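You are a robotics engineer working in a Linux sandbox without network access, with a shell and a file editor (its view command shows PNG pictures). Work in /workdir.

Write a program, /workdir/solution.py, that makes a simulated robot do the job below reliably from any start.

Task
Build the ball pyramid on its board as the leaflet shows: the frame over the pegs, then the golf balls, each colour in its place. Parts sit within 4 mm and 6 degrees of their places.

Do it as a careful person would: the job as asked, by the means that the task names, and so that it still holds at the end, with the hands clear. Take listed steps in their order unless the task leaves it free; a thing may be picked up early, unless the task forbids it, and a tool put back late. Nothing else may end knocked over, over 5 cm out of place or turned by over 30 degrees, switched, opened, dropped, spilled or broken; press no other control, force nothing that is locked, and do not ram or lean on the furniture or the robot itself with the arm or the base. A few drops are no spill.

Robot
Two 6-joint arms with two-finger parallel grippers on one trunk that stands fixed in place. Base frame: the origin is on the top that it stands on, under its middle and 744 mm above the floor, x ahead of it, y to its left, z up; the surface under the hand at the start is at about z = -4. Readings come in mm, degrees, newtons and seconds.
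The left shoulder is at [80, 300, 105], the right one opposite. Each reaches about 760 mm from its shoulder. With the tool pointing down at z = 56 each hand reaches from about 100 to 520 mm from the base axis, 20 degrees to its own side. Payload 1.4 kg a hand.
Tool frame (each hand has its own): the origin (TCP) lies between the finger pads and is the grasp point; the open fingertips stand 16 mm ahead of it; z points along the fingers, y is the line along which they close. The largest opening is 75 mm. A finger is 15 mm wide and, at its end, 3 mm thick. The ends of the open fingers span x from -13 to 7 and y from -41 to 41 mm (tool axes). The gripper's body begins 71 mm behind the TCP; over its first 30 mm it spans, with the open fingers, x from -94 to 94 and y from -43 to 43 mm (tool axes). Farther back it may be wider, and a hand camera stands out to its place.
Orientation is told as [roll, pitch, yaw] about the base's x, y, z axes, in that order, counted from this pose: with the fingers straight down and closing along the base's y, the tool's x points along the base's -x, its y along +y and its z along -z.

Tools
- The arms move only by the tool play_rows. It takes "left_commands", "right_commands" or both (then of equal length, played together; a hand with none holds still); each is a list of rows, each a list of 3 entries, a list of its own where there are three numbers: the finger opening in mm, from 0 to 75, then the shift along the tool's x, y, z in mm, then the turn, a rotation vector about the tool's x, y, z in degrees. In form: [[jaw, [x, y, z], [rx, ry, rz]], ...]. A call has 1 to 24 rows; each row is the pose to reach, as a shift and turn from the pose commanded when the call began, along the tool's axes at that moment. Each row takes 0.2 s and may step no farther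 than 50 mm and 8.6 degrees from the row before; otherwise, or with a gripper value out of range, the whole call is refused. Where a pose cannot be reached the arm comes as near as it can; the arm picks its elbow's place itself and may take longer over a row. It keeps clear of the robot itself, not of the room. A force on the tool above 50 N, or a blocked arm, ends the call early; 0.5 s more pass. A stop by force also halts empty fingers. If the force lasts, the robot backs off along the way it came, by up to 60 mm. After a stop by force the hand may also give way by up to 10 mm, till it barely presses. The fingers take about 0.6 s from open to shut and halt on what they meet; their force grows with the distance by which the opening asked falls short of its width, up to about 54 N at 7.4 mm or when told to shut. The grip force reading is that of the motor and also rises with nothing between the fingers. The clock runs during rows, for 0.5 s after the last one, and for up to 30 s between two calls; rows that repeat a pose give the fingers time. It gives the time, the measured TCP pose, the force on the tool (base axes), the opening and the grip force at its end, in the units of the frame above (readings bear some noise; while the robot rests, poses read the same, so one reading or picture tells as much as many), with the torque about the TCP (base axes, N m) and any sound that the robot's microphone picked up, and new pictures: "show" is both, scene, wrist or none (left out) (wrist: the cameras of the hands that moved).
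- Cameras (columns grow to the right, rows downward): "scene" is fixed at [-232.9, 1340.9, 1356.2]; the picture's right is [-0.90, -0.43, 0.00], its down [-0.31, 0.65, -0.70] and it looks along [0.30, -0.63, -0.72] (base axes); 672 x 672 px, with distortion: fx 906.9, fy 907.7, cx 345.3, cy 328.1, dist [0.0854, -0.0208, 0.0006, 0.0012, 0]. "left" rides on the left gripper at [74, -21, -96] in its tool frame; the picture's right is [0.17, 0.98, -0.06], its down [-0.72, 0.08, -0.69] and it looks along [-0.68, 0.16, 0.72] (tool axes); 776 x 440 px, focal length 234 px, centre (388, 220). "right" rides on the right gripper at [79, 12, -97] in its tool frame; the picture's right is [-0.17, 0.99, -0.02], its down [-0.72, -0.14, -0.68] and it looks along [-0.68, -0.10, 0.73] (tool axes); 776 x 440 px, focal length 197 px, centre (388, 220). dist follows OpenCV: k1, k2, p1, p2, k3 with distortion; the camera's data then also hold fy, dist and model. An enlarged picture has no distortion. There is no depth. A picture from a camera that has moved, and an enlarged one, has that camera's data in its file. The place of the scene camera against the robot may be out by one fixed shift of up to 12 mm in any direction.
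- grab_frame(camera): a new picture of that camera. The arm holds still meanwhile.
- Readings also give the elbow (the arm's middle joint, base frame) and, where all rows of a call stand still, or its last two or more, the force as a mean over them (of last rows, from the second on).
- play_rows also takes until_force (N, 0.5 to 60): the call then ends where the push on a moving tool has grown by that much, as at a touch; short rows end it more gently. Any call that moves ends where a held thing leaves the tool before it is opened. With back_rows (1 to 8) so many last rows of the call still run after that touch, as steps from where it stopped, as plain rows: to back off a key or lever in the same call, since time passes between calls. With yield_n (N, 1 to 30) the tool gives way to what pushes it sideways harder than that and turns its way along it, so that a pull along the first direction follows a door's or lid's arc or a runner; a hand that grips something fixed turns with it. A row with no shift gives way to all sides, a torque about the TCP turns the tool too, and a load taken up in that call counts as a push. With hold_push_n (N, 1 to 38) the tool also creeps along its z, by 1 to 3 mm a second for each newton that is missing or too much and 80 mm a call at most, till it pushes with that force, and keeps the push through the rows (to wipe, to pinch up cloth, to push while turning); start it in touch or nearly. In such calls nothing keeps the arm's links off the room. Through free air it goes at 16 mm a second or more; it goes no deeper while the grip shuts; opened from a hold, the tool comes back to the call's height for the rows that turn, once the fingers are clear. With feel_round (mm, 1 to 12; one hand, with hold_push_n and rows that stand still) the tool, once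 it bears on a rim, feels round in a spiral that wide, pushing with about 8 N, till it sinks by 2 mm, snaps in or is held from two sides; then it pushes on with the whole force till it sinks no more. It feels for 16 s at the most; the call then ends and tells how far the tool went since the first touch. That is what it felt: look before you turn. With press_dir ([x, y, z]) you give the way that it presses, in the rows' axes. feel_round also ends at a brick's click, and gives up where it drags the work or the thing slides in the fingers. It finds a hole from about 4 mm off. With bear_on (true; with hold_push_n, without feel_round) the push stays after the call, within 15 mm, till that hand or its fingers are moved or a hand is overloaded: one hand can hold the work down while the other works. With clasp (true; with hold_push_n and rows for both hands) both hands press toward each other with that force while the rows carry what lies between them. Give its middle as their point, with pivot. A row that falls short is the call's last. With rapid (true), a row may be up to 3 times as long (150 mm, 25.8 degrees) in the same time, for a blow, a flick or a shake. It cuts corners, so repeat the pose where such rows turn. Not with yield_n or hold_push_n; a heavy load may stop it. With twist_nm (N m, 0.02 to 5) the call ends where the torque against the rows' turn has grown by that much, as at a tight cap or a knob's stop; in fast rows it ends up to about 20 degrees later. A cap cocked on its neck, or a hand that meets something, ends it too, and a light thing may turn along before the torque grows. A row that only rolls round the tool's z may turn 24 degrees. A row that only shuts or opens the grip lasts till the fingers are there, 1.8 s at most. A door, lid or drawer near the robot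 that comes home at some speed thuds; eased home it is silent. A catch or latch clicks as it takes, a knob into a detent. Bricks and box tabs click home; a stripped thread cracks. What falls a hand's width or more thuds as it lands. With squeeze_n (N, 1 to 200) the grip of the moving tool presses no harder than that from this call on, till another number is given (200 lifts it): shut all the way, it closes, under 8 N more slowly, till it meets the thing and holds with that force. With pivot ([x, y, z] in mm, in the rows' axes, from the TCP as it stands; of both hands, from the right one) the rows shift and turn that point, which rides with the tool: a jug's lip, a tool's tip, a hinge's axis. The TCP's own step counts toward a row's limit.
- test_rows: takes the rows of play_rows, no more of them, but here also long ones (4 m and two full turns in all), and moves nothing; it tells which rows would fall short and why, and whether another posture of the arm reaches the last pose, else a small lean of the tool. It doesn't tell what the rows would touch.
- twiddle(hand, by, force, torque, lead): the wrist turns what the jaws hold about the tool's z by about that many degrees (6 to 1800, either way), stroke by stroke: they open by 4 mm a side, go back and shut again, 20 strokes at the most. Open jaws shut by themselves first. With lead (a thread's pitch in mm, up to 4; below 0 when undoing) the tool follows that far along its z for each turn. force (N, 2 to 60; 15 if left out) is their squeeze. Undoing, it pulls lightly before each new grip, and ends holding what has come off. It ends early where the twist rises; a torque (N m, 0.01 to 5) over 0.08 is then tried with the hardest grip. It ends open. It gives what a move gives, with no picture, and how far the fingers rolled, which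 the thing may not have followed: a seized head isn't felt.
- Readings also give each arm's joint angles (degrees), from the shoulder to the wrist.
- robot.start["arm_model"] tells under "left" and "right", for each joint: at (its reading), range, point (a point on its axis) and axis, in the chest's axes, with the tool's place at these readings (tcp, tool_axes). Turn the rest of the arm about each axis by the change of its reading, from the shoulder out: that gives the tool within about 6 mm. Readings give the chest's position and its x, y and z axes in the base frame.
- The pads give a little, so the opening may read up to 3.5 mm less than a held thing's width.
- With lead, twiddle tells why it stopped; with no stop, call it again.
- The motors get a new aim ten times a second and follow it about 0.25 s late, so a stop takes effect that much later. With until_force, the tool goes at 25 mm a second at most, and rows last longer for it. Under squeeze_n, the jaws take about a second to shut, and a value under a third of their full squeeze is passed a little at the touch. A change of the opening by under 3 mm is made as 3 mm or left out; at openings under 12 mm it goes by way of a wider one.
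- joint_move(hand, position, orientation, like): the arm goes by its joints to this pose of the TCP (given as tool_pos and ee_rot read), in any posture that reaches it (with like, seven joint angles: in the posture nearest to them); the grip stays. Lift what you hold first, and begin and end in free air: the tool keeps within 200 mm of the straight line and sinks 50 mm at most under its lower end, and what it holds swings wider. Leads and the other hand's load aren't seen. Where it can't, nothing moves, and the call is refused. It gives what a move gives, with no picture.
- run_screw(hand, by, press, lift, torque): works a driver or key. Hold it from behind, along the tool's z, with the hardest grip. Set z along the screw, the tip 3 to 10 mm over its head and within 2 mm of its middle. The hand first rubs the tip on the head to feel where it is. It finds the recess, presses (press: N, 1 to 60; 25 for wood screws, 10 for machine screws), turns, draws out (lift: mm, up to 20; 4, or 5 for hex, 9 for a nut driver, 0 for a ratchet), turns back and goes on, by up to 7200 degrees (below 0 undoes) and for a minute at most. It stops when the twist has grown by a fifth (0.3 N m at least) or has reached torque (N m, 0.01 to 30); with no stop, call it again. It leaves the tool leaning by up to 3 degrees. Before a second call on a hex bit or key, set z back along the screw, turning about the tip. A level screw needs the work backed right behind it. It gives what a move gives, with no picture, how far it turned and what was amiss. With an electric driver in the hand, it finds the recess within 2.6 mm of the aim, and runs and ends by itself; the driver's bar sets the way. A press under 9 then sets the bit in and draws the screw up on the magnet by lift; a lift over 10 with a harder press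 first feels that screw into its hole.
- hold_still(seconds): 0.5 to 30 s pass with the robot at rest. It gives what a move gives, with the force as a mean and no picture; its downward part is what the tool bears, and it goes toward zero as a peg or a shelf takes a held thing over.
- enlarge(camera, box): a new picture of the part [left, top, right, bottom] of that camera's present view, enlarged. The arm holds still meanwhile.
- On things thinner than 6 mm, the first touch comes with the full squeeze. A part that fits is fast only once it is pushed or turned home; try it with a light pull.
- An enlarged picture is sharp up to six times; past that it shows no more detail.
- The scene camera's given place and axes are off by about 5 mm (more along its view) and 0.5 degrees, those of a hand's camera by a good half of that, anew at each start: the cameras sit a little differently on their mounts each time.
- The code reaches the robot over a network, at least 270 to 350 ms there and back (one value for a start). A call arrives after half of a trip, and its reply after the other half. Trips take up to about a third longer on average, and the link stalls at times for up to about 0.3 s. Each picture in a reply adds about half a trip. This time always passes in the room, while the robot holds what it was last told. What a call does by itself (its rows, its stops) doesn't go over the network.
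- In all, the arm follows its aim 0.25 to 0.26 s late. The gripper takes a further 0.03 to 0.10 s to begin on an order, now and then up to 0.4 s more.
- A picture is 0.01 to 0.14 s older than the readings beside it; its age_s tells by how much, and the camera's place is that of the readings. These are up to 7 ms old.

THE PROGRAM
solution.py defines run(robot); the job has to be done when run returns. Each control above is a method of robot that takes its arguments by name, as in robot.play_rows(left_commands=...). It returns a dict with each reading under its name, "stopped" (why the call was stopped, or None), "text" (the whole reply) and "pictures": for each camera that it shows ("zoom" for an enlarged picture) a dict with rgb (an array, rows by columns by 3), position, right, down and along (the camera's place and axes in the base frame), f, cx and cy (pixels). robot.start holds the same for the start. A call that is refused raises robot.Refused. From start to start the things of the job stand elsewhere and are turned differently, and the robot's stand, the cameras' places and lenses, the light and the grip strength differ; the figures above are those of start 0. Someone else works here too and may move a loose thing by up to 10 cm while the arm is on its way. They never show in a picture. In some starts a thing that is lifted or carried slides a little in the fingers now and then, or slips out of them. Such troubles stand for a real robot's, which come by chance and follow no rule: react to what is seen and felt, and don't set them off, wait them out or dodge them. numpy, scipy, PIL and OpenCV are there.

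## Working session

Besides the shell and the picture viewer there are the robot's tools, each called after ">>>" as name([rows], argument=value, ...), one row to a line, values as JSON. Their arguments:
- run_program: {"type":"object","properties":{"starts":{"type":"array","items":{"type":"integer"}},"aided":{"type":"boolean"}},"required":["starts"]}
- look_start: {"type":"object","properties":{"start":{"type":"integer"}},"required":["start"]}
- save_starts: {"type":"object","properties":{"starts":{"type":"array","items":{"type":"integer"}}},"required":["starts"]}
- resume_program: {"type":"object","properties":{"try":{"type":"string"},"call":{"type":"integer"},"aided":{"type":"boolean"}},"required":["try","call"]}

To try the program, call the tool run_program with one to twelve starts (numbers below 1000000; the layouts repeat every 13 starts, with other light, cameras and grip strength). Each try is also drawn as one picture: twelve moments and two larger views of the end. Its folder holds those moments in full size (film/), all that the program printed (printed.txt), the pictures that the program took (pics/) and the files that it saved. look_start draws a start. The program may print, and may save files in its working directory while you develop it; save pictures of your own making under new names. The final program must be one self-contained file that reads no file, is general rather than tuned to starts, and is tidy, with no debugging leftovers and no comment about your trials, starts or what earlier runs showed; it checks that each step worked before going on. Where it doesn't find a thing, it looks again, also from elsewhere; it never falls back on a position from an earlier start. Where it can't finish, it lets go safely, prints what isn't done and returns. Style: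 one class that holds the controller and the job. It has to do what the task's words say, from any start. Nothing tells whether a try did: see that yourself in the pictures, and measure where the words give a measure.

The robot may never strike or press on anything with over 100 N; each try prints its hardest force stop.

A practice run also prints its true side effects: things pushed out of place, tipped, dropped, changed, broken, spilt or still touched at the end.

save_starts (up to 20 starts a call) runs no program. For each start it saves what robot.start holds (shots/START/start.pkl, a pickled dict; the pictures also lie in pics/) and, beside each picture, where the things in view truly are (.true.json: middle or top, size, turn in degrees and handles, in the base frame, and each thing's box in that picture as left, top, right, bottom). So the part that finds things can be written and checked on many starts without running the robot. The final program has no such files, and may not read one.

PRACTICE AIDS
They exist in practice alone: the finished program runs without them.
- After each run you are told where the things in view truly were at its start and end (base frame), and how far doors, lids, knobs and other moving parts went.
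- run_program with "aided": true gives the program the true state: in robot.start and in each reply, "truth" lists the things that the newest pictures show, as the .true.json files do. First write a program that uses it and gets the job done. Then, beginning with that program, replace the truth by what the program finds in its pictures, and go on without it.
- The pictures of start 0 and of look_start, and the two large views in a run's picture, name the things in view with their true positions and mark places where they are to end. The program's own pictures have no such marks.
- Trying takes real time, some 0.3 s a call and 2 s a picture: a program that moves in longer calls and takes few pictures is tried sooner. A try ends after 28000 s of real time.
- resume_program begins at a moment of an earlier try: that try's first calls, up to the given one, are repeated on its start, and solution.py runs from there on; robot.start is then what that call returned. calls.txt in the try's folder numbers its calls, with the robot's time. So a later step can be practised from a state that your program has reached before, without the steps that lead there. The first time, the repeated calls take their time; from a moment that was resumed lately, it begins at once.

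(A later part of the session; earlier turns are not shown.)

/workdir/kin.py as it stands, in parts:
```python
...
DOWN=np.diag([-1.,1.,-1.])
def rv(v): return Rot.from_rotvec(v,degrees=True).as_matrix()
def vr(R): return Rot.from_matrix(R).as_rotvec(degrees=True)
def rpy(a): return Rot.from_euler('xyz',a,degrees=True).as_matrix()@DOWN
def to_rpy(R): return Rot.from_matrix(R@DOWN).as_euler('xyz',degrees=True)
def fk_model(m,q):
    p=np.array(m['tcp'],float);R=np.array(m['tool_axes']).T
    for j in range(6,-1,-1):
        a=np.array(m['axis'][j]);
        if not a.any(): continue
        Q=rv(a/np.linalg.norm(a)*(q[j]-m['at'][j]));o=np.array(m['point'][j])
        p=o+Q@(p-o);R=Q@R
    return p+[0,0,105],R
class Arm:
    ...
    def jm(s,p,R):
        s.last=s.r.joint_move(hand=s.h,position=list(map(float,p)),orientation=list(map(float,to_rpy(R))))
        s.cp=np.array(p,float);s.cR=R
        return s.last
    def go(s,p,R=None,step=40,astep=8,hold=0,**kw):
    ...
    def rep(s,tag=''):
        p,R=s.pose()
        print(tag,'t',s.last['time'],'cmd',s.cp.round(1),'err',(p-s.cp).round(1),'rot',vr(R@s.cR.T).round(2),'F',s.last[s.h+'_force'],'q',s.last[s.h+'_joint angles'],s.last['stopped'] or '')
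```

View /workdir/v/a.png

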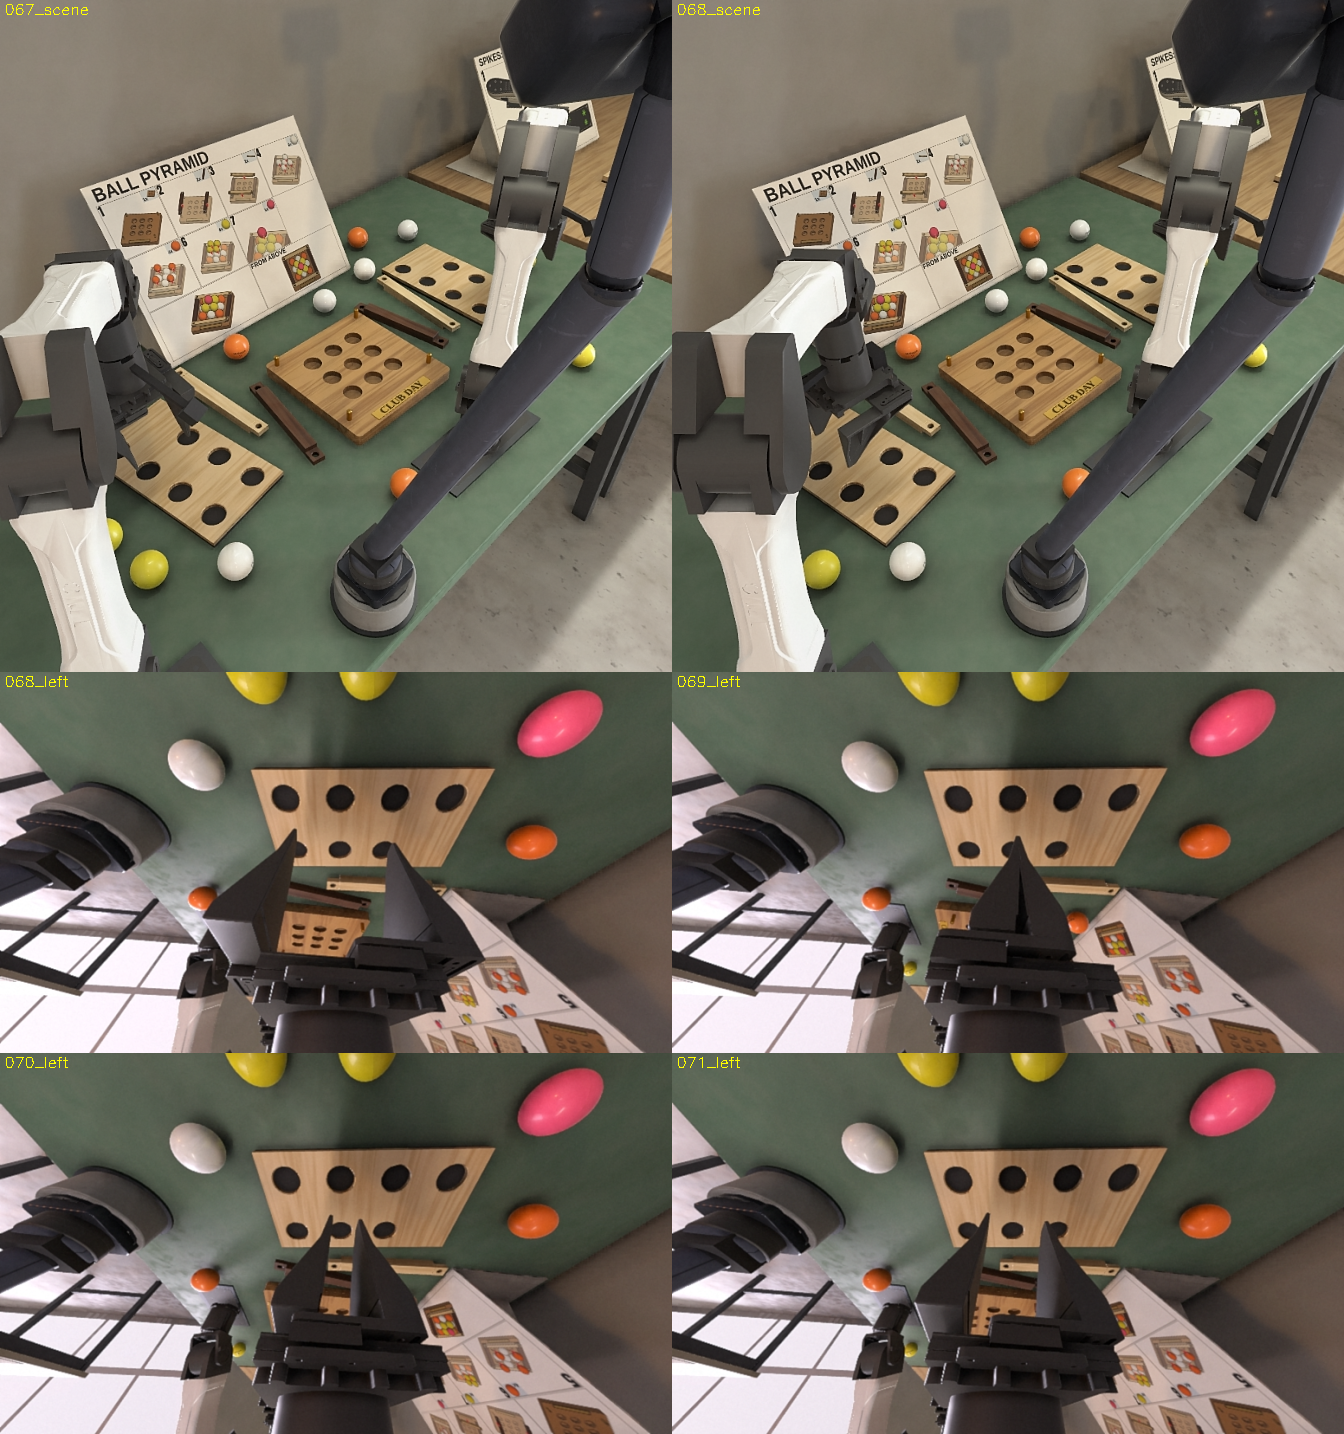

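```bash
cd /workdir && cat >> kin.py <<'E'
LO=np.array([-148,-88,2,-88,2,-118.]);HI=np.array([173,118,175,88,178,118.])
def Rz(a): c,s=np.cos(np.radians(a)),np.sin(np.radians(a)); return np.array([[c,-s,0],[s,c,0],[0,0,1]])
def Ry(a): c,s=np.cos(np.radians(a)),np.sin(np.radians(a)); return np.array([[c,0,s],[0,1,0],[-s,0,c]])
def Rx(a): c,s=np.cos(np.radians(a)),np.sin(np.radians(a)); return np.array([[1,0,0],[0,c,-s],[0,s,c]])
L1,L2,E0,L3,L4,OFF=264.0,252.2,13.77,75.3,164.3,44.0
def canon(h,q):
    sg=-1 if h=='left' else 1
    return np.array([sg*q[0],q[1],q[3],q[4],-sg*(q[5]-90),-sg*q[6]])
def fk(h,q):
    b=np.array([60,300 if h=='left' else -300,105.])
    R=Rz(q[0]);p=b+R@[20,0,0]
    R=R@Ry(q[1]);p=p+R@[0,0,L1]
    R=R@Ry(q[2]);p=p+R@Ry(-E0)@[0,0,L2]
    R=R@Ry(q[3]);p=p+R@[0,0,L3]
    R=R@Rx(-q[4])@Rz(-q[5])
    return p+R@[OFF,0,L4],R
def ik(h,p,R):
    b=np.array([60,300 if h=='left' else -300,105.])
    w=np.array(p)-R@[OFF,0,L4]-b
    q0=np.degrees(np.arctan2(w[1],w[0]))
    M=Rz(-q0)@R
    a=np.degrees(np.arctan2(M[0,2],M[2,2]))%360
    q4=np.degrees(np.arcsin(M[1,2]))
    N=Rx(q4)@Ry(-a)@M
    q5=-np.degrees(np.arctan2(N[1,0],N[0,0]))
    u=np.hypot(w[0],w[1])-20-L3*np.sin(np.radians(a));v=w[2]-L3*np.cos(np.radians(a))
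    c=(u*u+v*v-L1*L1-L2*L2)/(2*L1*L2)
    if abs(c)>1: return None
    e=np.arccos(c);q1=np.degrees(np.arctan2(u,v)-np.arctan2(L2*np.sin(e),L1+L2*c))
    q2=np.degrees(e)+E0
    return np.array([q0,q1,q2,a-q1-q2,q4,q5])
CLO=np.array([-148,-88,2,-88,-88,-118.]);CHI=np.array([148,118,175,88,88,118.])
def ok(q,m=2): return q is not None and (q>CLO+m).all() and (q<CHI-m).all()
E
python3 - <<'E'
from kin import *
import pickle
s=pickle.load(open('shots/4/start.pkl','rb'))
rng=np.random.default_rng(0)
for h in('left','right'):
    for i in range(4):
        q=np.array([0,25,0,75,50,90,0])+rng.uniform(-40,40,7)
        p,R=fk_model(s['arm_model'][h],q);p2,R2=fk(h,canon(h,q))
        print((p-p2).round(2),vr(R.T@R2).round(2),(ik(h,p2,R2)-canon(h,q)).round(3))
C=s['pictures']['scene']['position']
for P in ([330,-50,200],[300,0,250]):
  v=np.array(P)-C;v/=np.linalg.norm(v)
  for ax in(0,1):
    for sg in(1,-1):
        for a in range(0,360,15):
            z=np.cross(v,[0,0,1]);z=rv(v*a)@z/np.linalg.norm(z)
            R=np.c_[sg*v,np.cross(z,sg*v),z] if ax==0 else np.c_[np.cross(sg*v,z),sg*v,z]
            q=ik('left',P,R)
            if ok(q): print(P,ax,sg,a,q.round(0),to_rpy(R).round(1))
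E
```

```text
[ 0.63  1.   -0.13] [-0. -0.  0.] [-0.  0. -0.  0.  0.  0.]
[ 0.71  0.77 -0.45] [-0. -0.  0.] [ 0.  0. -0.  0. -0. -0.]
[ 0.66 -0.49 -0.24] [-0.   -0.    0.01] [-0. -0.  0.  0.  0.  0.]
[-0.52  1.2  -0.31] [-0. -0.  0.] [ 0.  0. -0.  0.  0.  0.]
[ 0.67 -0.41 -0.48] [ 0.01 -0.01  0.01] [ 0.  0.  0. -0.  0.  0.]
[ 0.03 -0.21 -0.76] [ 0.   -0.01  0.01] [-0.  0.  0. -0.  0.  0.]
[ 0.43 -0.29 -0.63] [ 0.01 -0.    0.01] [-0. -0.  0. -0.  0.  0.]
[-0.12  0.45 -0.74] [ 0.01 -0.01  0.01] [ 0.  0.  0. -0.  0. -0.]
```

```bash
cd /workdir && python3 - <<'E'
import kin
from kin import *
import pickle
from scipy.optimize import least_squares
s=pickle.load(open('shots/4/start.pkl','rb'))
rng=np.random.default_rng(0)
for st in (0,4,7):
  s=pickle.load(open(f'shots/{st}/start.pkl','rb'))
  for h in('left','right'):
    Q=[np.array([0,25,0,75,50,90,0])+rng.uniform(-70,70,7) for i in range(30)]
    def f(x):
        kin.L1,kin.L2,kin.E0,kin.L3,kin.L4,kin.OFF=x[:6]
        o=[]
        for q in Q:
            p,R=fk(h,canon(h,q)); o.append(fk_model(s['arm_model'][h],q)[0]-p-R[:,1]*x[6])
        return np.ravel(o)
    r=least_squares(f,[264,252,13.7,75,164,44,0]);print(h,r.x.round(2),np.abs(r.fun).max())
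s=pickle.load(open('shots/4/start.pkl','rb'))
C=s['pictures']['scene']['position']
for h,P in (('left',[330,50,200]),('left',[400,100,150]),('right',[300,-100,200]),('right',[300,0,200])):
  v=np.array(P)-C;v/=np.linalg.norm(v)
  for ax in(0,1):
    for sg in(1,-1):
        for a in range(0,360,15):
            z=np.cross(v,[0,0,1]);z=rv(v*a)@z/np.linalg.norm(z)
            R=np.c_[sg*v,np.cross(z,sg*v),z] if ax==0 else np.c_[np.cross(sg*v,z),sg*v,z]
            q=ik(h,P,R)
            if ok(q): print(h,P,ax,sg,a,q.round(0),to_rpy(R).round(1))
E
```

```text
left [ 2.6402e+02  2.5219e+02  1.3770e+01  7.4080e+01  1.6628e+02  4.4010e+01
 -4.0000e-02] 0.07440097306363237
right [264.02 252.22  13.75  73.92 166.31  43.99  -0.  ] 0.0573558280746549
left [ 2.6402e+02  2.5227e+02  1.3770e+01  7.4050e+01  1.6634e+02  4.4000e+01
 -2.0000e-02] 0.04316619041747999
right [2.6402e+02 2.5225e+02 1.3750e+01 7.3970e+01 1.6633e+02 4.4050e+01
 2.0000e-02] 0.09704404710853268
left [ 2.6404e+02  2.5223e+02  1.3760e+01  7.3950e+01  1.6635e+02  4.4010e+01
 -4.0000e-02] 0.06830178981156956
right [2.6404e+02 2.5224e+02 1.3770e+01 7.4040e+01 1.6622e+02 4.3940e+01
 6.0000e-02] 0.0759781695112163
right [300, -100, 200] 0 1 120 [ 23.  -6. 100.  74.  46. 105.] [-30.  -38.7 143.8]
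right [300, -100, 200] 0 1 135 [ 22. -21. 118.  49.  48.  90.] [-45.  -38.7 143.8]
right [300, -100, 200] 0 1 150 [ 23. -34. 136.  22.  45.  72.] [-60.  -38.7 143.8]
right [300, -100, 200] 0 1 165 [ 28. -45. 152.  -3.  34.  58.] [-75.  -38.7 143.8]
right [300, -100, 200] 0 1 180 [ 37. -49. 164. -26.  17.  51.] [-90.  -38.7 143.8]
right [300, -100, 200] 0 -1 120 [ 12.   5. 101.  74.  47. -59.] [ 30.   38.7 -36.2]
right [300, -100, 200] 0 -1 135 [  9.  -7. 119.  50.  54. -72.] [ 45.   38.7 -36.2]
right [300, -100, 200] 0 -1 150 [  8. -20. 138.  17.  57. -92.] [ 60.   38.7 -36.2]
right [300, -100, 200] 0 -1 165 [  10.  -27.  157.  -21.   52. -115.] [ 75.   38.7 -36.2]
right [300, -100, 200] 1 -1 120 [19.  7. 88. 76. 47. 20.] [ 42.8 -23.   33.9]
right [300, -100, 200] 1 -1 135 [ 16.  -7. 107.  52.  52.   8.] [ 48.6 -33.5  21.8]
right [300, -100, 200] 1 -1 150 [ 14. -21. 127.  24.  53.  -9.] [ 58.  -42.5   6.5]
right [300, -100, 200] 1 -1 165 [ 14. -32. 145.  -5.  48. -26.] [ 72.1 -48.9 -13. ]
right [300, -100, 200] 1 -1 180 [ 17. -38. 160. -32.  37. -39.] [ 90.  -51.3 -36.2]
right [300, -100, 200] 1 -1 195 [ 24. -36. 172. -59.  20. -44.] [107.9 -48.9 -59.4]
right [300, 0, 200] 0 1 120 [38.  6. 89. 65. 46. 93.] [-30.  -40.9 150.9]
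right [300, 0, 200] 0 1 135 [ 39.  -8. 111.  36.  44.  77.] [-45.  -40.9 150.9]
right [300, 0, 200] 0 1 150 [ 41. -19. 129.   8.  37.  63.] [-60.  -40.9 150.9]
right [300, 0, 200] 0 1 165 [ 46. -24. 144. -17.  24.  53.] [-75.  -40.9 150.9]
right [300, 0, 200] 0 1 180 [ 53. -22. 155. -42.   8.  49.] [-90.  -40.9 150.9]
right [300, 0, 200] 0 1 195 [ 60. -10. 161. -72.  -9.  50.] [-105.   -40.9  150.9]
right [300, 0, 200] 0 -1 120 [ 28.  15.  91.  65.  48. -73.] [ 30.   40.9 -29.1]
right [300, 0, 200] 0 -1 135 [ 27.   1. 113.  34.  51. -89.] [ 45.   40.9 -29.1]
right [300, 0, 200] 0 -1 150 [  28.   -8.  133.   -0.   48. -108.] [ 60.   40.9 -29.1]
right [300, 0, 200] 1 -1 120 [34. 19. 75. 70. 47.  9.] [ 45.  -22.2  40.2]
right [300, 0, 200] 1 -1 135 [32.  4. 99. 40. 48. -6.] [ 50.8 -32.3  27.7]
right [300, 0, 200] 1 -1 150 [ 32.  -8. 120.  11.  45. -21.] [ 60.  -40.9  12.3]
right [300, 0, 200] 1 -1 165 [ 33. -16. 137. -17.  37. -33.] [ 73.4 -46.9  -6.9]
right [300, 0, 200] 1 -1 180 [ 37. -18. 151. -43.  24. -41.] [ 90.  -49.1 -29.1]
right [300, 0, 200] 1 -1 195 [ 44. -12. 161. -70.   7. -43.] [106.6 -46.9 -51.4]
```

```bash
cd /workdir && sed -i 's/^L1,L2,E0,L3,L4,OFF=.*/L1,L2,E0,L3,L4,OFF=264.0,252.25,13.76,74.0,166.3,44.0/' kin.py && cat > e2.py <<'E'
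import pickle
def proj(c,P):
    d=np.array(P)-c['position'];z=d@c['along'];x=d@c['right']/z;y=d@c['down']/z
    k=1
    if 'dist' in c: r=x*x+y*y;k=1+c['dist'][0]*r+c['dist'][1]*r*r
    return c['cx']+c['f']*x*k,c['cy']+c['f']*y*k,z
def run(robot):
    a=Arm(robot,'left');b=Arm(robot,'right')
    S=robot.start['pictures']['scene'];log=[]
    def zoom(P,r,tag):
        u,v,z=proj(S,P);h=r*S['f']/z
        x=robot.enlarge(camera='scene',box=[max(0,u-h),max(0,v-h),min(672,u+h),min(672,v+h)])
        log.append((tag,b.last,x['pictures']['zoom']))
    B=np.array([294,-269,18.])
    zoom(B,170,'board')
    for dx in(-1,1):
        for dy in(-1,1): zoom(B+[60*dx,60*dy,0],95,'board')
    b.jm([300,-300,220],DOWN)
    for o in ([42.8,-23,33.9],[30,38.7,-36.2],[-30,-38.7,143.8]):
        R=rpy(o);b.jm([300,-100,200],R);b.rep()
        zoom(b.cp-R[:,2]*130-R[:,0]*20,190,'grip')
        zoom(b.cp-R[:,2]*50-R[:,0]*10,110,'grip')
        if o[0]==30:
            b.jaw=30;b.go(b.cp); zoom(b.cp-R[:,2]*50-R[:,0]*10,110,'grip');b.jaw=75;b.go(b.cp)
    b.jm([300,-300,200],DOWN)
    rng=np.random.default_rng(1);n=0
    while n<40:
        yaw=rng.uniform(-110,110);R=rv(np.r_[rng.uniform(-25,25,2),0]*(n%2))@rpy([0,0,yaw])
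        z=rng.uniform(70,200)
        p=np.r_[B[:2]+rng.uniform(-50,50,2),z]+R[:,0]*z*0.3*[1,1,0]
        if not ok(ik('right',p,R)): continue
        if not all(ok(ik('right',b.cp+(p-b.cp)*t,b.cR@rv(vr(b.cR.T@R)*t))) for t in np.linspace(0,1,20)): continue
        b.go(p,R,hold=1,show='wrist');b.rep();n+=1
        log.append(('view',b.last,b.last['pictures']['right']))
    pickle.dump(log,open('log.pkl','wb'))
E
cat kin.py e2.py > solution.py
```

```text
(no output)
```

>>> run_program(starts=[4])

```text
start 4: the program crashed; ended at 3 s after 6 calls; force stops 0; side effects: none; picture: runs/005_start4/film.png
truly, at the start (base frame, mm): pyramid board middle [294.0, -269.0, 18.0], turned -90.0 degrees; dark rail middle [300.0, -109.0, 5.0], turned -9.0 degrees; light rail middle [408.0, -55.0, 5.0], turned -174.0 degrees; dark rail middle [337.0, -428.0, 5.0], turned 10.0 degrees; light rail middle [356.0, -498.0, 5.0], turned -6.0 degrees; orange golf ball middle [71.0, -142.0, 19.0], turned -130.0 degrees; white golf ball middle [500.0, -498.0, 19.0], turned 127.0 degrees; orange golf ball middle [486.0, -153.0, 19.0], turned -110.0 degrees; white golf ball middle [542.0, -684.0, 19.0], turned -79.0 degrees; white golf ball middle [145.0, 104.0, 19.0], turned -41.0 degrees; white golf ball middle [119.0, -632.0, 19.0], turned -70.0 degrees; orange golf ball middle [559.0, 82.0, 19.0], turned 14.0 degrees; white golf ball middle [477.0, -362.0, 19.0], turned 101.0 degrees; orange golf ball middle [600.0, -579.0, 19.0], turned 131.0 degrees; yellow golf ball middle [213.0, 187.0, 19.0], turned 173.0 degrees; yellow golf ball middle [44.0, -573.0, 19.0], turned 1.0 degrees
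truly, at the end (base frame, mm): pyramid board middle [294.0, -269.0, 18.0], turned -90.0 degrees; dark rail middle [300.0, -109.0, 5.0], turned -9.0 degrees; light rail middle [408.0, -55.0, 5.0], turned -174.0 degrees; dark rail middle [337.0, -428.0, 5.0], turned 10.0 degrees; light rail middle [356.0, -498.0, 5.0], turned -6.0 degrees; orange golf ball middle [71.0, -142.0, 19.0], turned -130.0 degrees; white golf ball middle [500.0, -498.0, 19.0], turned 127.0 degrees; orange golf ball middle [486.0, -153.0, 19.0], turned -110.0 degrees; white golf ball middle [542.0, -684.0, 19.0], turned -79.0 degrees; white golf ball middle [145.0, 104.0, 19.0], turned -41.0 degrees; white golf ball middle [119.0, -632.0, 19.0], turned -70.0 degrees; orange golf ball middle [559.0, 82.0, 19.0], turned 14.0 degrees; white golf ball middle [477.0, -362.0, 19.0], turned 101.0 degrees; orange golf ball middle [600.0, -579.0, 19.0], turned 131.0 degrees; yellow golf ball middle [213.0, 187.0, 19.0], turned 173.0 degrees; yellow golf ball middle [44.0, -573.0, 19.0], turned 1.0 degrees
Traceback (most recent call last):
  File "solution.py", line 90, in run
    b.jm([300,-300,220],DOWN)
    ~~~~^^^^^^^^^^^^^^^^^^^^^
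  File "solution.py", line 23, in jm
    s.last=s.r.joint_move(hand=s.h,position=list(map(float,p)),orientation=list(map(float,to_rpy(R))))
           ~~~~~~~~~~~~~~^^^^^^^^^^^^^^^^^^^^^^^^^^^^^^^^^^^^^^^^^^^^^^^^^^^^^^^^^^^^^^^^^^^^^^^^^^^^^
Refused: it found no way there; nothing moved
```

```bash
cd /workdir && d=$(ls -d runs/* | tail -1); ls $d $d/pics | grep -v json | tr '\n' ' '; df -h . | tail -1
```

```text
runs/005_start4: calls.txt film film.png pics printed.txt solution.py  runs/005_start4/pics: 000_left.png 000_right.png 000_scene.png 001_zoom.png 002_zoom.png 003_zoom.png 004_zoom.png 005_zoom.png /dev/vda        252G  1.5G   80G   2% /
```

```bash
cd /workdir && cat >> kin.py <<'E'
def goq(s,q1,hold=0,**kw):
    q0=ik(s.h,s.cp,s.cR)
    poses=[];lp,lR=s.cp,s.cR;prev=None
    for t in np.linspace(0,1,400):
        p,R=fk(s.h,q0+(np.array(q1)-q0)*t)
        if np.linalg.norm(p-lp)>45 or np.linalg.norm(vr(lR.T@R))>8: poses.append(prev);lp,lR=prev
        prev=(p,R)
    poses+=[prev]*(1+hold)
    while poses:
        ch,poses=poses[:24],poses[24:]
        rows=[[s.jaw,(s.cR.T@(p-s.cp)).tolist(),vr(s.cR.T@R).tolist()] for p,R in ch]
        s.last=s.r.play_rows(**{s.h+'_commands':rows},**({} if poses else kw))
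        s.cp,s.cR=ch[-1]
    return s.last
Arm.goq=goq
Arm.jm=lambda s,p,R,**kw: s.goq(ik(s.h,p,R),**kw)
E
sed -i 's/b.jm(\[300,-300,220\],DOWN)/b.jm([300,-300,220],rpy([0,-25,0]))/; s/b.jm(\[300,-300,200\],DOWN)/b.jm([300,-300,150],DOWN)/' e2.py; cat kin.py e2.py > solution.py
```

```text
(no output)
```

>>> run_program(starts=[4], aided=true)

```text
start 4: the program ran to its end; ended at 155 s after 59 calls; force stops 0; side effects: none; picture: runs/006_start4/film.png
truly, at the start (base frame, mm): pyramid board middle [294.0, -269.0, 18.0], turned -90.0 degrees; dark rail middle [300.0, -109.0, 5.0], turned -9.0 degrees; light rail middle [408.0, -55.0, 5.0], turned -174.0 degrees; dark rail middle [337.0, -428.0, 5.0], turned 10.0 degrees; light rail middle [356.0, -498.0, 5.0], turned -6.0 degrees; orange golf ball middle [71.0, -142.0, 19.0], turned -130.0 degrees; white golf ball middle [500.0, -498.0, 19.0], turned 127.0 degrees; orange golf ball middle [486.0, -153.0, 19.0], turned -110.0 degrees; white golf ball middle [542.0, -684.0, 19.0], turned -79.0 degrees; white golf ball middle [145.0, 104.0, 19.0], turned -41.0 degrees; white golf ball middle [119.0, -632.0, 19.0], turned -70.0 degrees; orange golf ball middle [559.0, 82.0, 19.0], turned 14.0 degrees; white golf ball middle [477.0, -362.0, 19.0], turned 101.0 degrees; orange golf ball middle [600.0, -579.0, 19.0], turned 131.0 degrees; yellow golf ball middle [213.0, 187.0, 19.0], turned 173.0 degrees; yellow golf ball middle [44.0, -573.0, 19.0], turned 1.0 degrees
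truly, at the end (base frame, mm): pyramid board middle [294.0, -269.0, 18.0], turned -90.0 degrees; dark rail middle [300.0, -109.0, 5.0], turned -9.0 degrees; light rail middle [408.0, -55.0, 5.0], turned -174.0 degrees; dark rail middle [337.0, -428.0, 5.0], turned 10.0 degrees; light rail middle [356.0, -498.0, 5.0], turned -6.0 degrees; orange golf ball middle [71.0, -142.0, 19.0], turned -130.0 degrees; white golf ball middle [500.0, -498.0, 19.0], turned 127.0 degrees; orange golf ball middle [486.0, -153.0, 19.0], turned -110.0 degrees; white golf ball middle [542.0, -684.0, 19.0], turned -79.0 degrees; white golf ball middle [145.0, 104.0, 19.0], turned -41.0 degrees; orange golf ball middle [559.0, 82.0, 19.0], turned 14.0 degrees; white golf ball middle [477.0, -362.0, 19.0], turned 101.0 degrees; orange golf ball middle [600.0, -579.0, 19.0], turned 131.0 degrees; yellow golf ball middle [213.0, 187.0, 19.0], turned 173.0 degrees; yellow golf ball middle [44.0, -573.0, 19.0], turned 1.0 degrees; yellow golf ball middle [296.0, 204.0, 19.0], turned -157.0 degrees
6.7, 74.4, 90.0, 89.0] 
 t 108.2 cmd [ 316.1 -325.   107.4] err [ 1.6  1.6 -0.2] rot [ 0.21 -0.15 -0.24] F [1.3, -0.2, -0.1] q [-3.1, 3.6, 0.0, 104.1, 77.9, 78.5, -83.0] 
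 t 113.4 cmd [ 259.8 -258.1  163.3] err [ 1.4 -0.2  0.5] rot [ 0.32 -0.02  0.24] F [1.2, -0.5, 0.9] q [-0.5, -12.5, 0.0, 106.8, 85.6, 89.7, 75.2] 
 t 115.2 cmd [ 266.6 -248.8  147.9] err [-1.  -0.6  1.5] rot [0.28 0.16 0.24] F [1.0, -0.4, 2.1] q [9.7, -31.3, 0.0, 123.5, 68.8, 99.8, 91.9] 
 t 117.6 cmd [ 272.8 -281.9  154.6] err [-0.1  0.6  0.3] rot [-0.   -0.14 -0.13] F [-3.4, 0.7, -3.1] q [-3.1, -6.1, 0.0, 103.5, 82.4, 90.0, 43.6] 
 t 119.8 cmd [ 212.6 -300.5  120.1] err [0.1 1.  2.5] rot [-0.14  0.2  -0.23] F [1.2, 0.5, 2.0] q [-14.6, -31.6, 0.0, 128.1, 69.1, 77.1, 2.7] 
 t 123.8 cmd [ 292.3 -335.1   84.7] err [0.4 0.7 1.2] rot [ 0.21 -0.19 -0.4 ] F [-0.3, -0.2, 0.2] q [2.1, -8.7, 0.0, 121.5, 67.0, 89.8, -91.3] 
 t 126.8 cmd [ 281.1 -251.8  175. ] err [-2.5 -2.3 -2.2] rot [0.09 0.79 0.25] F [0.3, -0.4, -0.5] q [14.6, -21.8, 0.0, 111.8, 66.6, 89.8, -14.6] 
 t 128.9 cmd [ 233.1 -235.9   73.1] err [-1.4 -0.5  3.2] rot [-0.06 -0.42 -0.27] F [0.0, -0.4, 0.7] q [23.7, -9.4, 0.0, 124.3, 64.8, 90.2, -13.6] 
 t 132.3 cmd [ 260.  -230.9  134.9] err [ 0.2 -0.4 -2.7] rot [-0.25  0.16  0.57] F [0.4, 0.9, -1.2] q [7.1, -6.2, 0.0, 109.6, 79.4, 87.4, 55.5] 
 t 137.2 cmd [ 287.6 -285.6   77.3] err [-0.5  1.3  1. ] rot [-0.04  0.2  -0.37] F [1.1, 1.0, 0.6] q [15.0, -9.0, 0.0, 123.6, 65.7, 90.0, -87.3] 
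 t 141.8 cmd [ 230.9 -300.1   76. ] err [ 0.2  1.4 -0.1] rot [0.18 0.09 0.69] F [0.2, 0.9, -0.2] q [10.6, -3.6, 0.0, 122.0, 72.9, 110.2, 41.4] 
 t 143.9 cmd [ 252.2 -212.4  104.7] err [-3.3 -0.3 -1. ] rot [-0.22  0.73  0.01] F [0.2, 0.1, -0.5] q [13.9, -9.7, 0.0, 118.3, 72.2, 90.1, 64.1] 
 t 145.7 cmd [ 275.6 -227.8  137.9] err [-1.6  0.7  0.5] rot [0.42 0.01 0.14] F [-1.4, -1.0, -1.5] q [16.7, -5.8, 0.0, 106.0, 83.2, 102.0, 83.7] 
 t 147.3 cmd [ 279.6 -272.3  151. ] err [ 1.1  0.1 -0.1] rot [-0.25  0.13  0.04] F [1.0, 0.5, -0.1] q [-3.2, -7.7, 0.0, 105.9, 82.0, 90.3, 68.4] 
 t 148.9 cmd [ 270.1 -207.5  152.2] err [ 1.7 -1.3  0.8] rot [ 0.37  0.16 -0.07] F [1.6, 0.2, 0.8] q [14.7, -11.1, 0.0, 107.8, 81.3, 93.2, 89.4] 
 t 150.5 cmd [ 240.4 -188.2  125.6] err [ 2.  -2.2  2.1] rot [-0.22  0.01 -0.46] F [1.0, 0.0, -0.4] q [19.3, -13.0, 0.0, 115.5, 77.7, 90.2, 84.9] 
 t 154.5 cmd [ 283.3 -257.4  192.8] err [-0.9  0.3 -2.1] rot [-0.08 -0.34 -0.14] F [-1.7, 1.2, -1.3] q [5.7, -8.9, 0.0, 96.9, 82.6, 74.4, -35.0]
```

```bash
cd /workdir && d=$(ls -d runs/* | tail -1); ls $d $d/pics | grep -v json | tr '\n' ' '
```

```text
runs/006_start4: calls.txt film film.png log.pkl pics printed.txt solution.py  runs/006_start4/pics: 000_left.png 000_right.png 000_scene.png 001_zoom.png 002_zoom.png 003_zoom.png 004_zoom.png 005_zoom.png 009_zoom.png 010_zoom.png 013_zoom.png 014_zoom.png 016_zoom.png 020_zoom.png 021_zoom.png 024_right.png 025_right.png 027_right.png 028_right.png 030_right.png 031_right.png 033_right.png 034_right.png 035_right.png 037_right.png 038_right.png 040_right.png 041_right.png 043_right.png 044_right.png 046_right.png 047_right.png 049_right.png 050_right.png 052_right.png 053_right.png 055_right.png 056_right.png 058_right.png 059_right.png 061_right.png 062_right.png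 063_right.png 065_right.png 066_right.png 068_right.png 069_right.png 070_right.png 072_right.png 073_right.png 074_right.png 076_right.png 077_right.png 078_right.png 079_right.png 
```

```bash
cd /workdir && cat > an.py <<'E'
from kin import *
import pickle,cv2
def proj(c,P):
    d=np.array(P,float)-c['position'];z=d@c['along'];x=d@c['right']/z;y=d@c['down']/z
    return np.stack([c['cx']+c['f']*x,c['cy']+c['f']*y],-1)
def ortho(c,o,ex,ey,xs,ys):
    X,Y=np.meshgrid(xs,ys);P=np.array(o)+X[...,None]*np.array(ex)+Y[...,None]*np.array(ey)
    uv=proj(c,P).astype(np.float32)-0.5
    return cv2.remap(np.ascontiguousarray(c['rgb'][:,:,::-1]),uv[...,0],uv[...,1],cv2.INTER_CUBIC)
def grid(im,xs,ys,st):
    o=im.copy()
    for x in range(int(np.ceil(min(xs)/st))*st,int(max(xs)),st):
        i=int(np.argmin(abs(xs-x)));cv2.line(o,(i,0),(i,9999),(255,255,0),1)
    for y in range(int(np.ceil(min(ys)/st))*st,int(max(ys)),st):
        i=int(np.argmin(abs(ys-y)));cv2.line(o,(0,i),(9999,i),(255,255,0),1)
    o=cv2.addWeighted(o,.25,im,.75,0)
    for x in range(int(np.ceil(min(xs)/st))*st,int(max(xs)),st): cv2.putText(o,str(x),(int(np.argmin(abs(xs-x))),12),0,.4,(0,255,255),1)
    for y in range(int(np.ceil(min(ys)/st))*st,int(max(ys)),st): cv2.putText(o,str(y),(0,int(np.argmin(abs(ys-y)))),0,.4,(0,255,255),1)
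    return o
E
python3 - <<'E'
from an import *
L=pickle.load(open('runs/006_start4/log.pkl','rb'))
G=[l for l in L if l[0]=='grip'];ims=[]
for i,ax in((0,0),(2,1),(5,1),(4,1)):
    _,r,c=G[i];p=r['right_tool_pos'];R=rpy(r['right_ee_rot'])
    xs=np.arange(-140,140,.4);ys=np.arange(-240,40,.4)
    im=ortho(c,p,R[:,ax],R[:,2],xs,ys);im=(255*(im/255)**.6).astype(np.uint8)
    ims.append(grid(im,xs,ys,20))
cv2.imwrite('v/a.png',np.vstack([np.hstack(ims[:2]),np.hstack(ims[2:])]))
E
```

```text
(no output)
```

View /workdir/v/a.png

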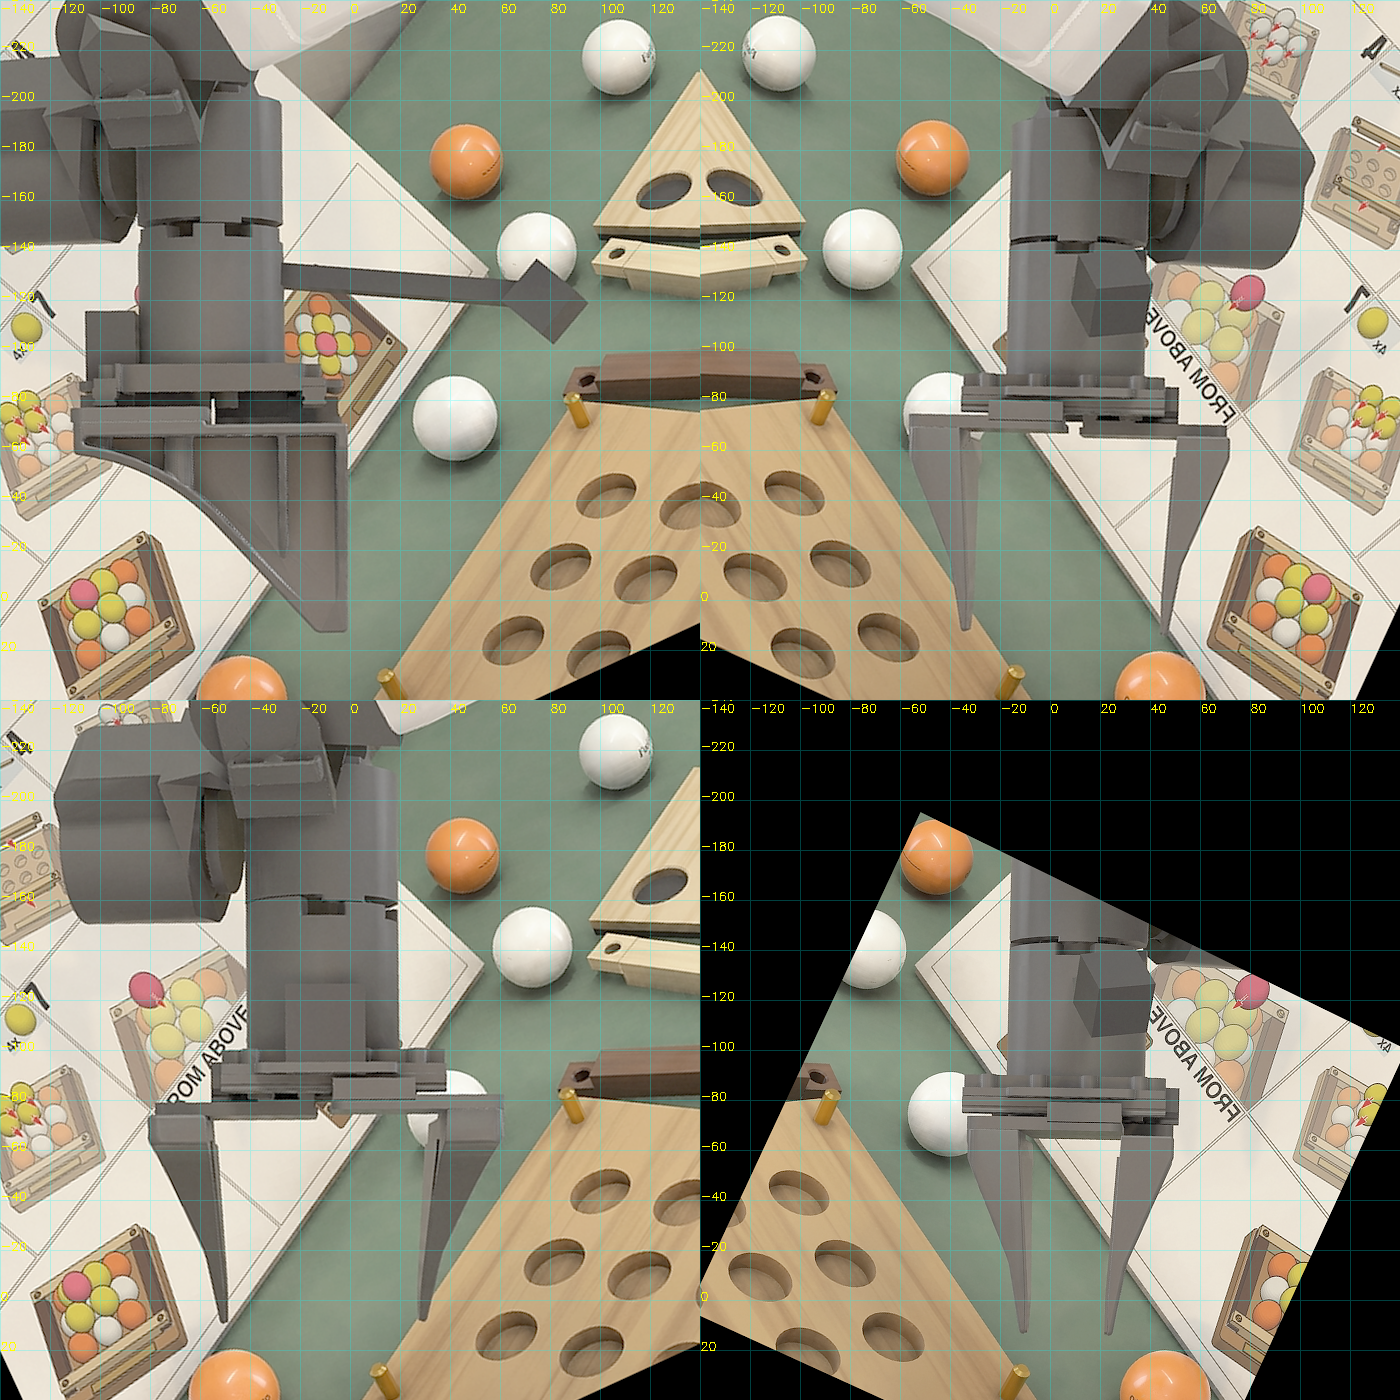

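```bash
cd /workdir && python3 - <<'E'
from an import *
import json
A=[]
for i in range(13):
    T={t['name']:t['size'] for t in json.load(open(f'shots/{i}/pics/000_scene.true.json'))['things']}
    A.append(T['pyramid board']+T['light rail']+T['dark rail']+T['white golf ball'][:1])
A=np.array(A);s=A[:,[0,1,3,6]].sum(1);s=s/s.mean()
print((A/s[:,None]).mean(0)/(A[:,3]/s).mean()*200, (s*(A[:,3]/s).mean()/200).round(3))
L=pickle.load(open('runs/006_start4/log.pkl','rb'))
c=L[0][2]
xs=np.arange(-130,130,.2);ys=np.arange(-130,130,.2)
im=ortho(c,[294,-269,18],[0,-1,0],[-1,0,0],xs,ys)
cv2.imwrite('v/a.png',grid(im,xs,ys,10))
E
```

```text
[209.41709101 215.33109345  40.86866572 200.          20.16106382
  16.03443306 185.83142583  20.16106382  15.95967013  42.73744134] [0.999 0.98  0.954 0.961 1.077 1.029 0.949 1.045 1.007 0.989 0.94  0.931
 0.984]
```

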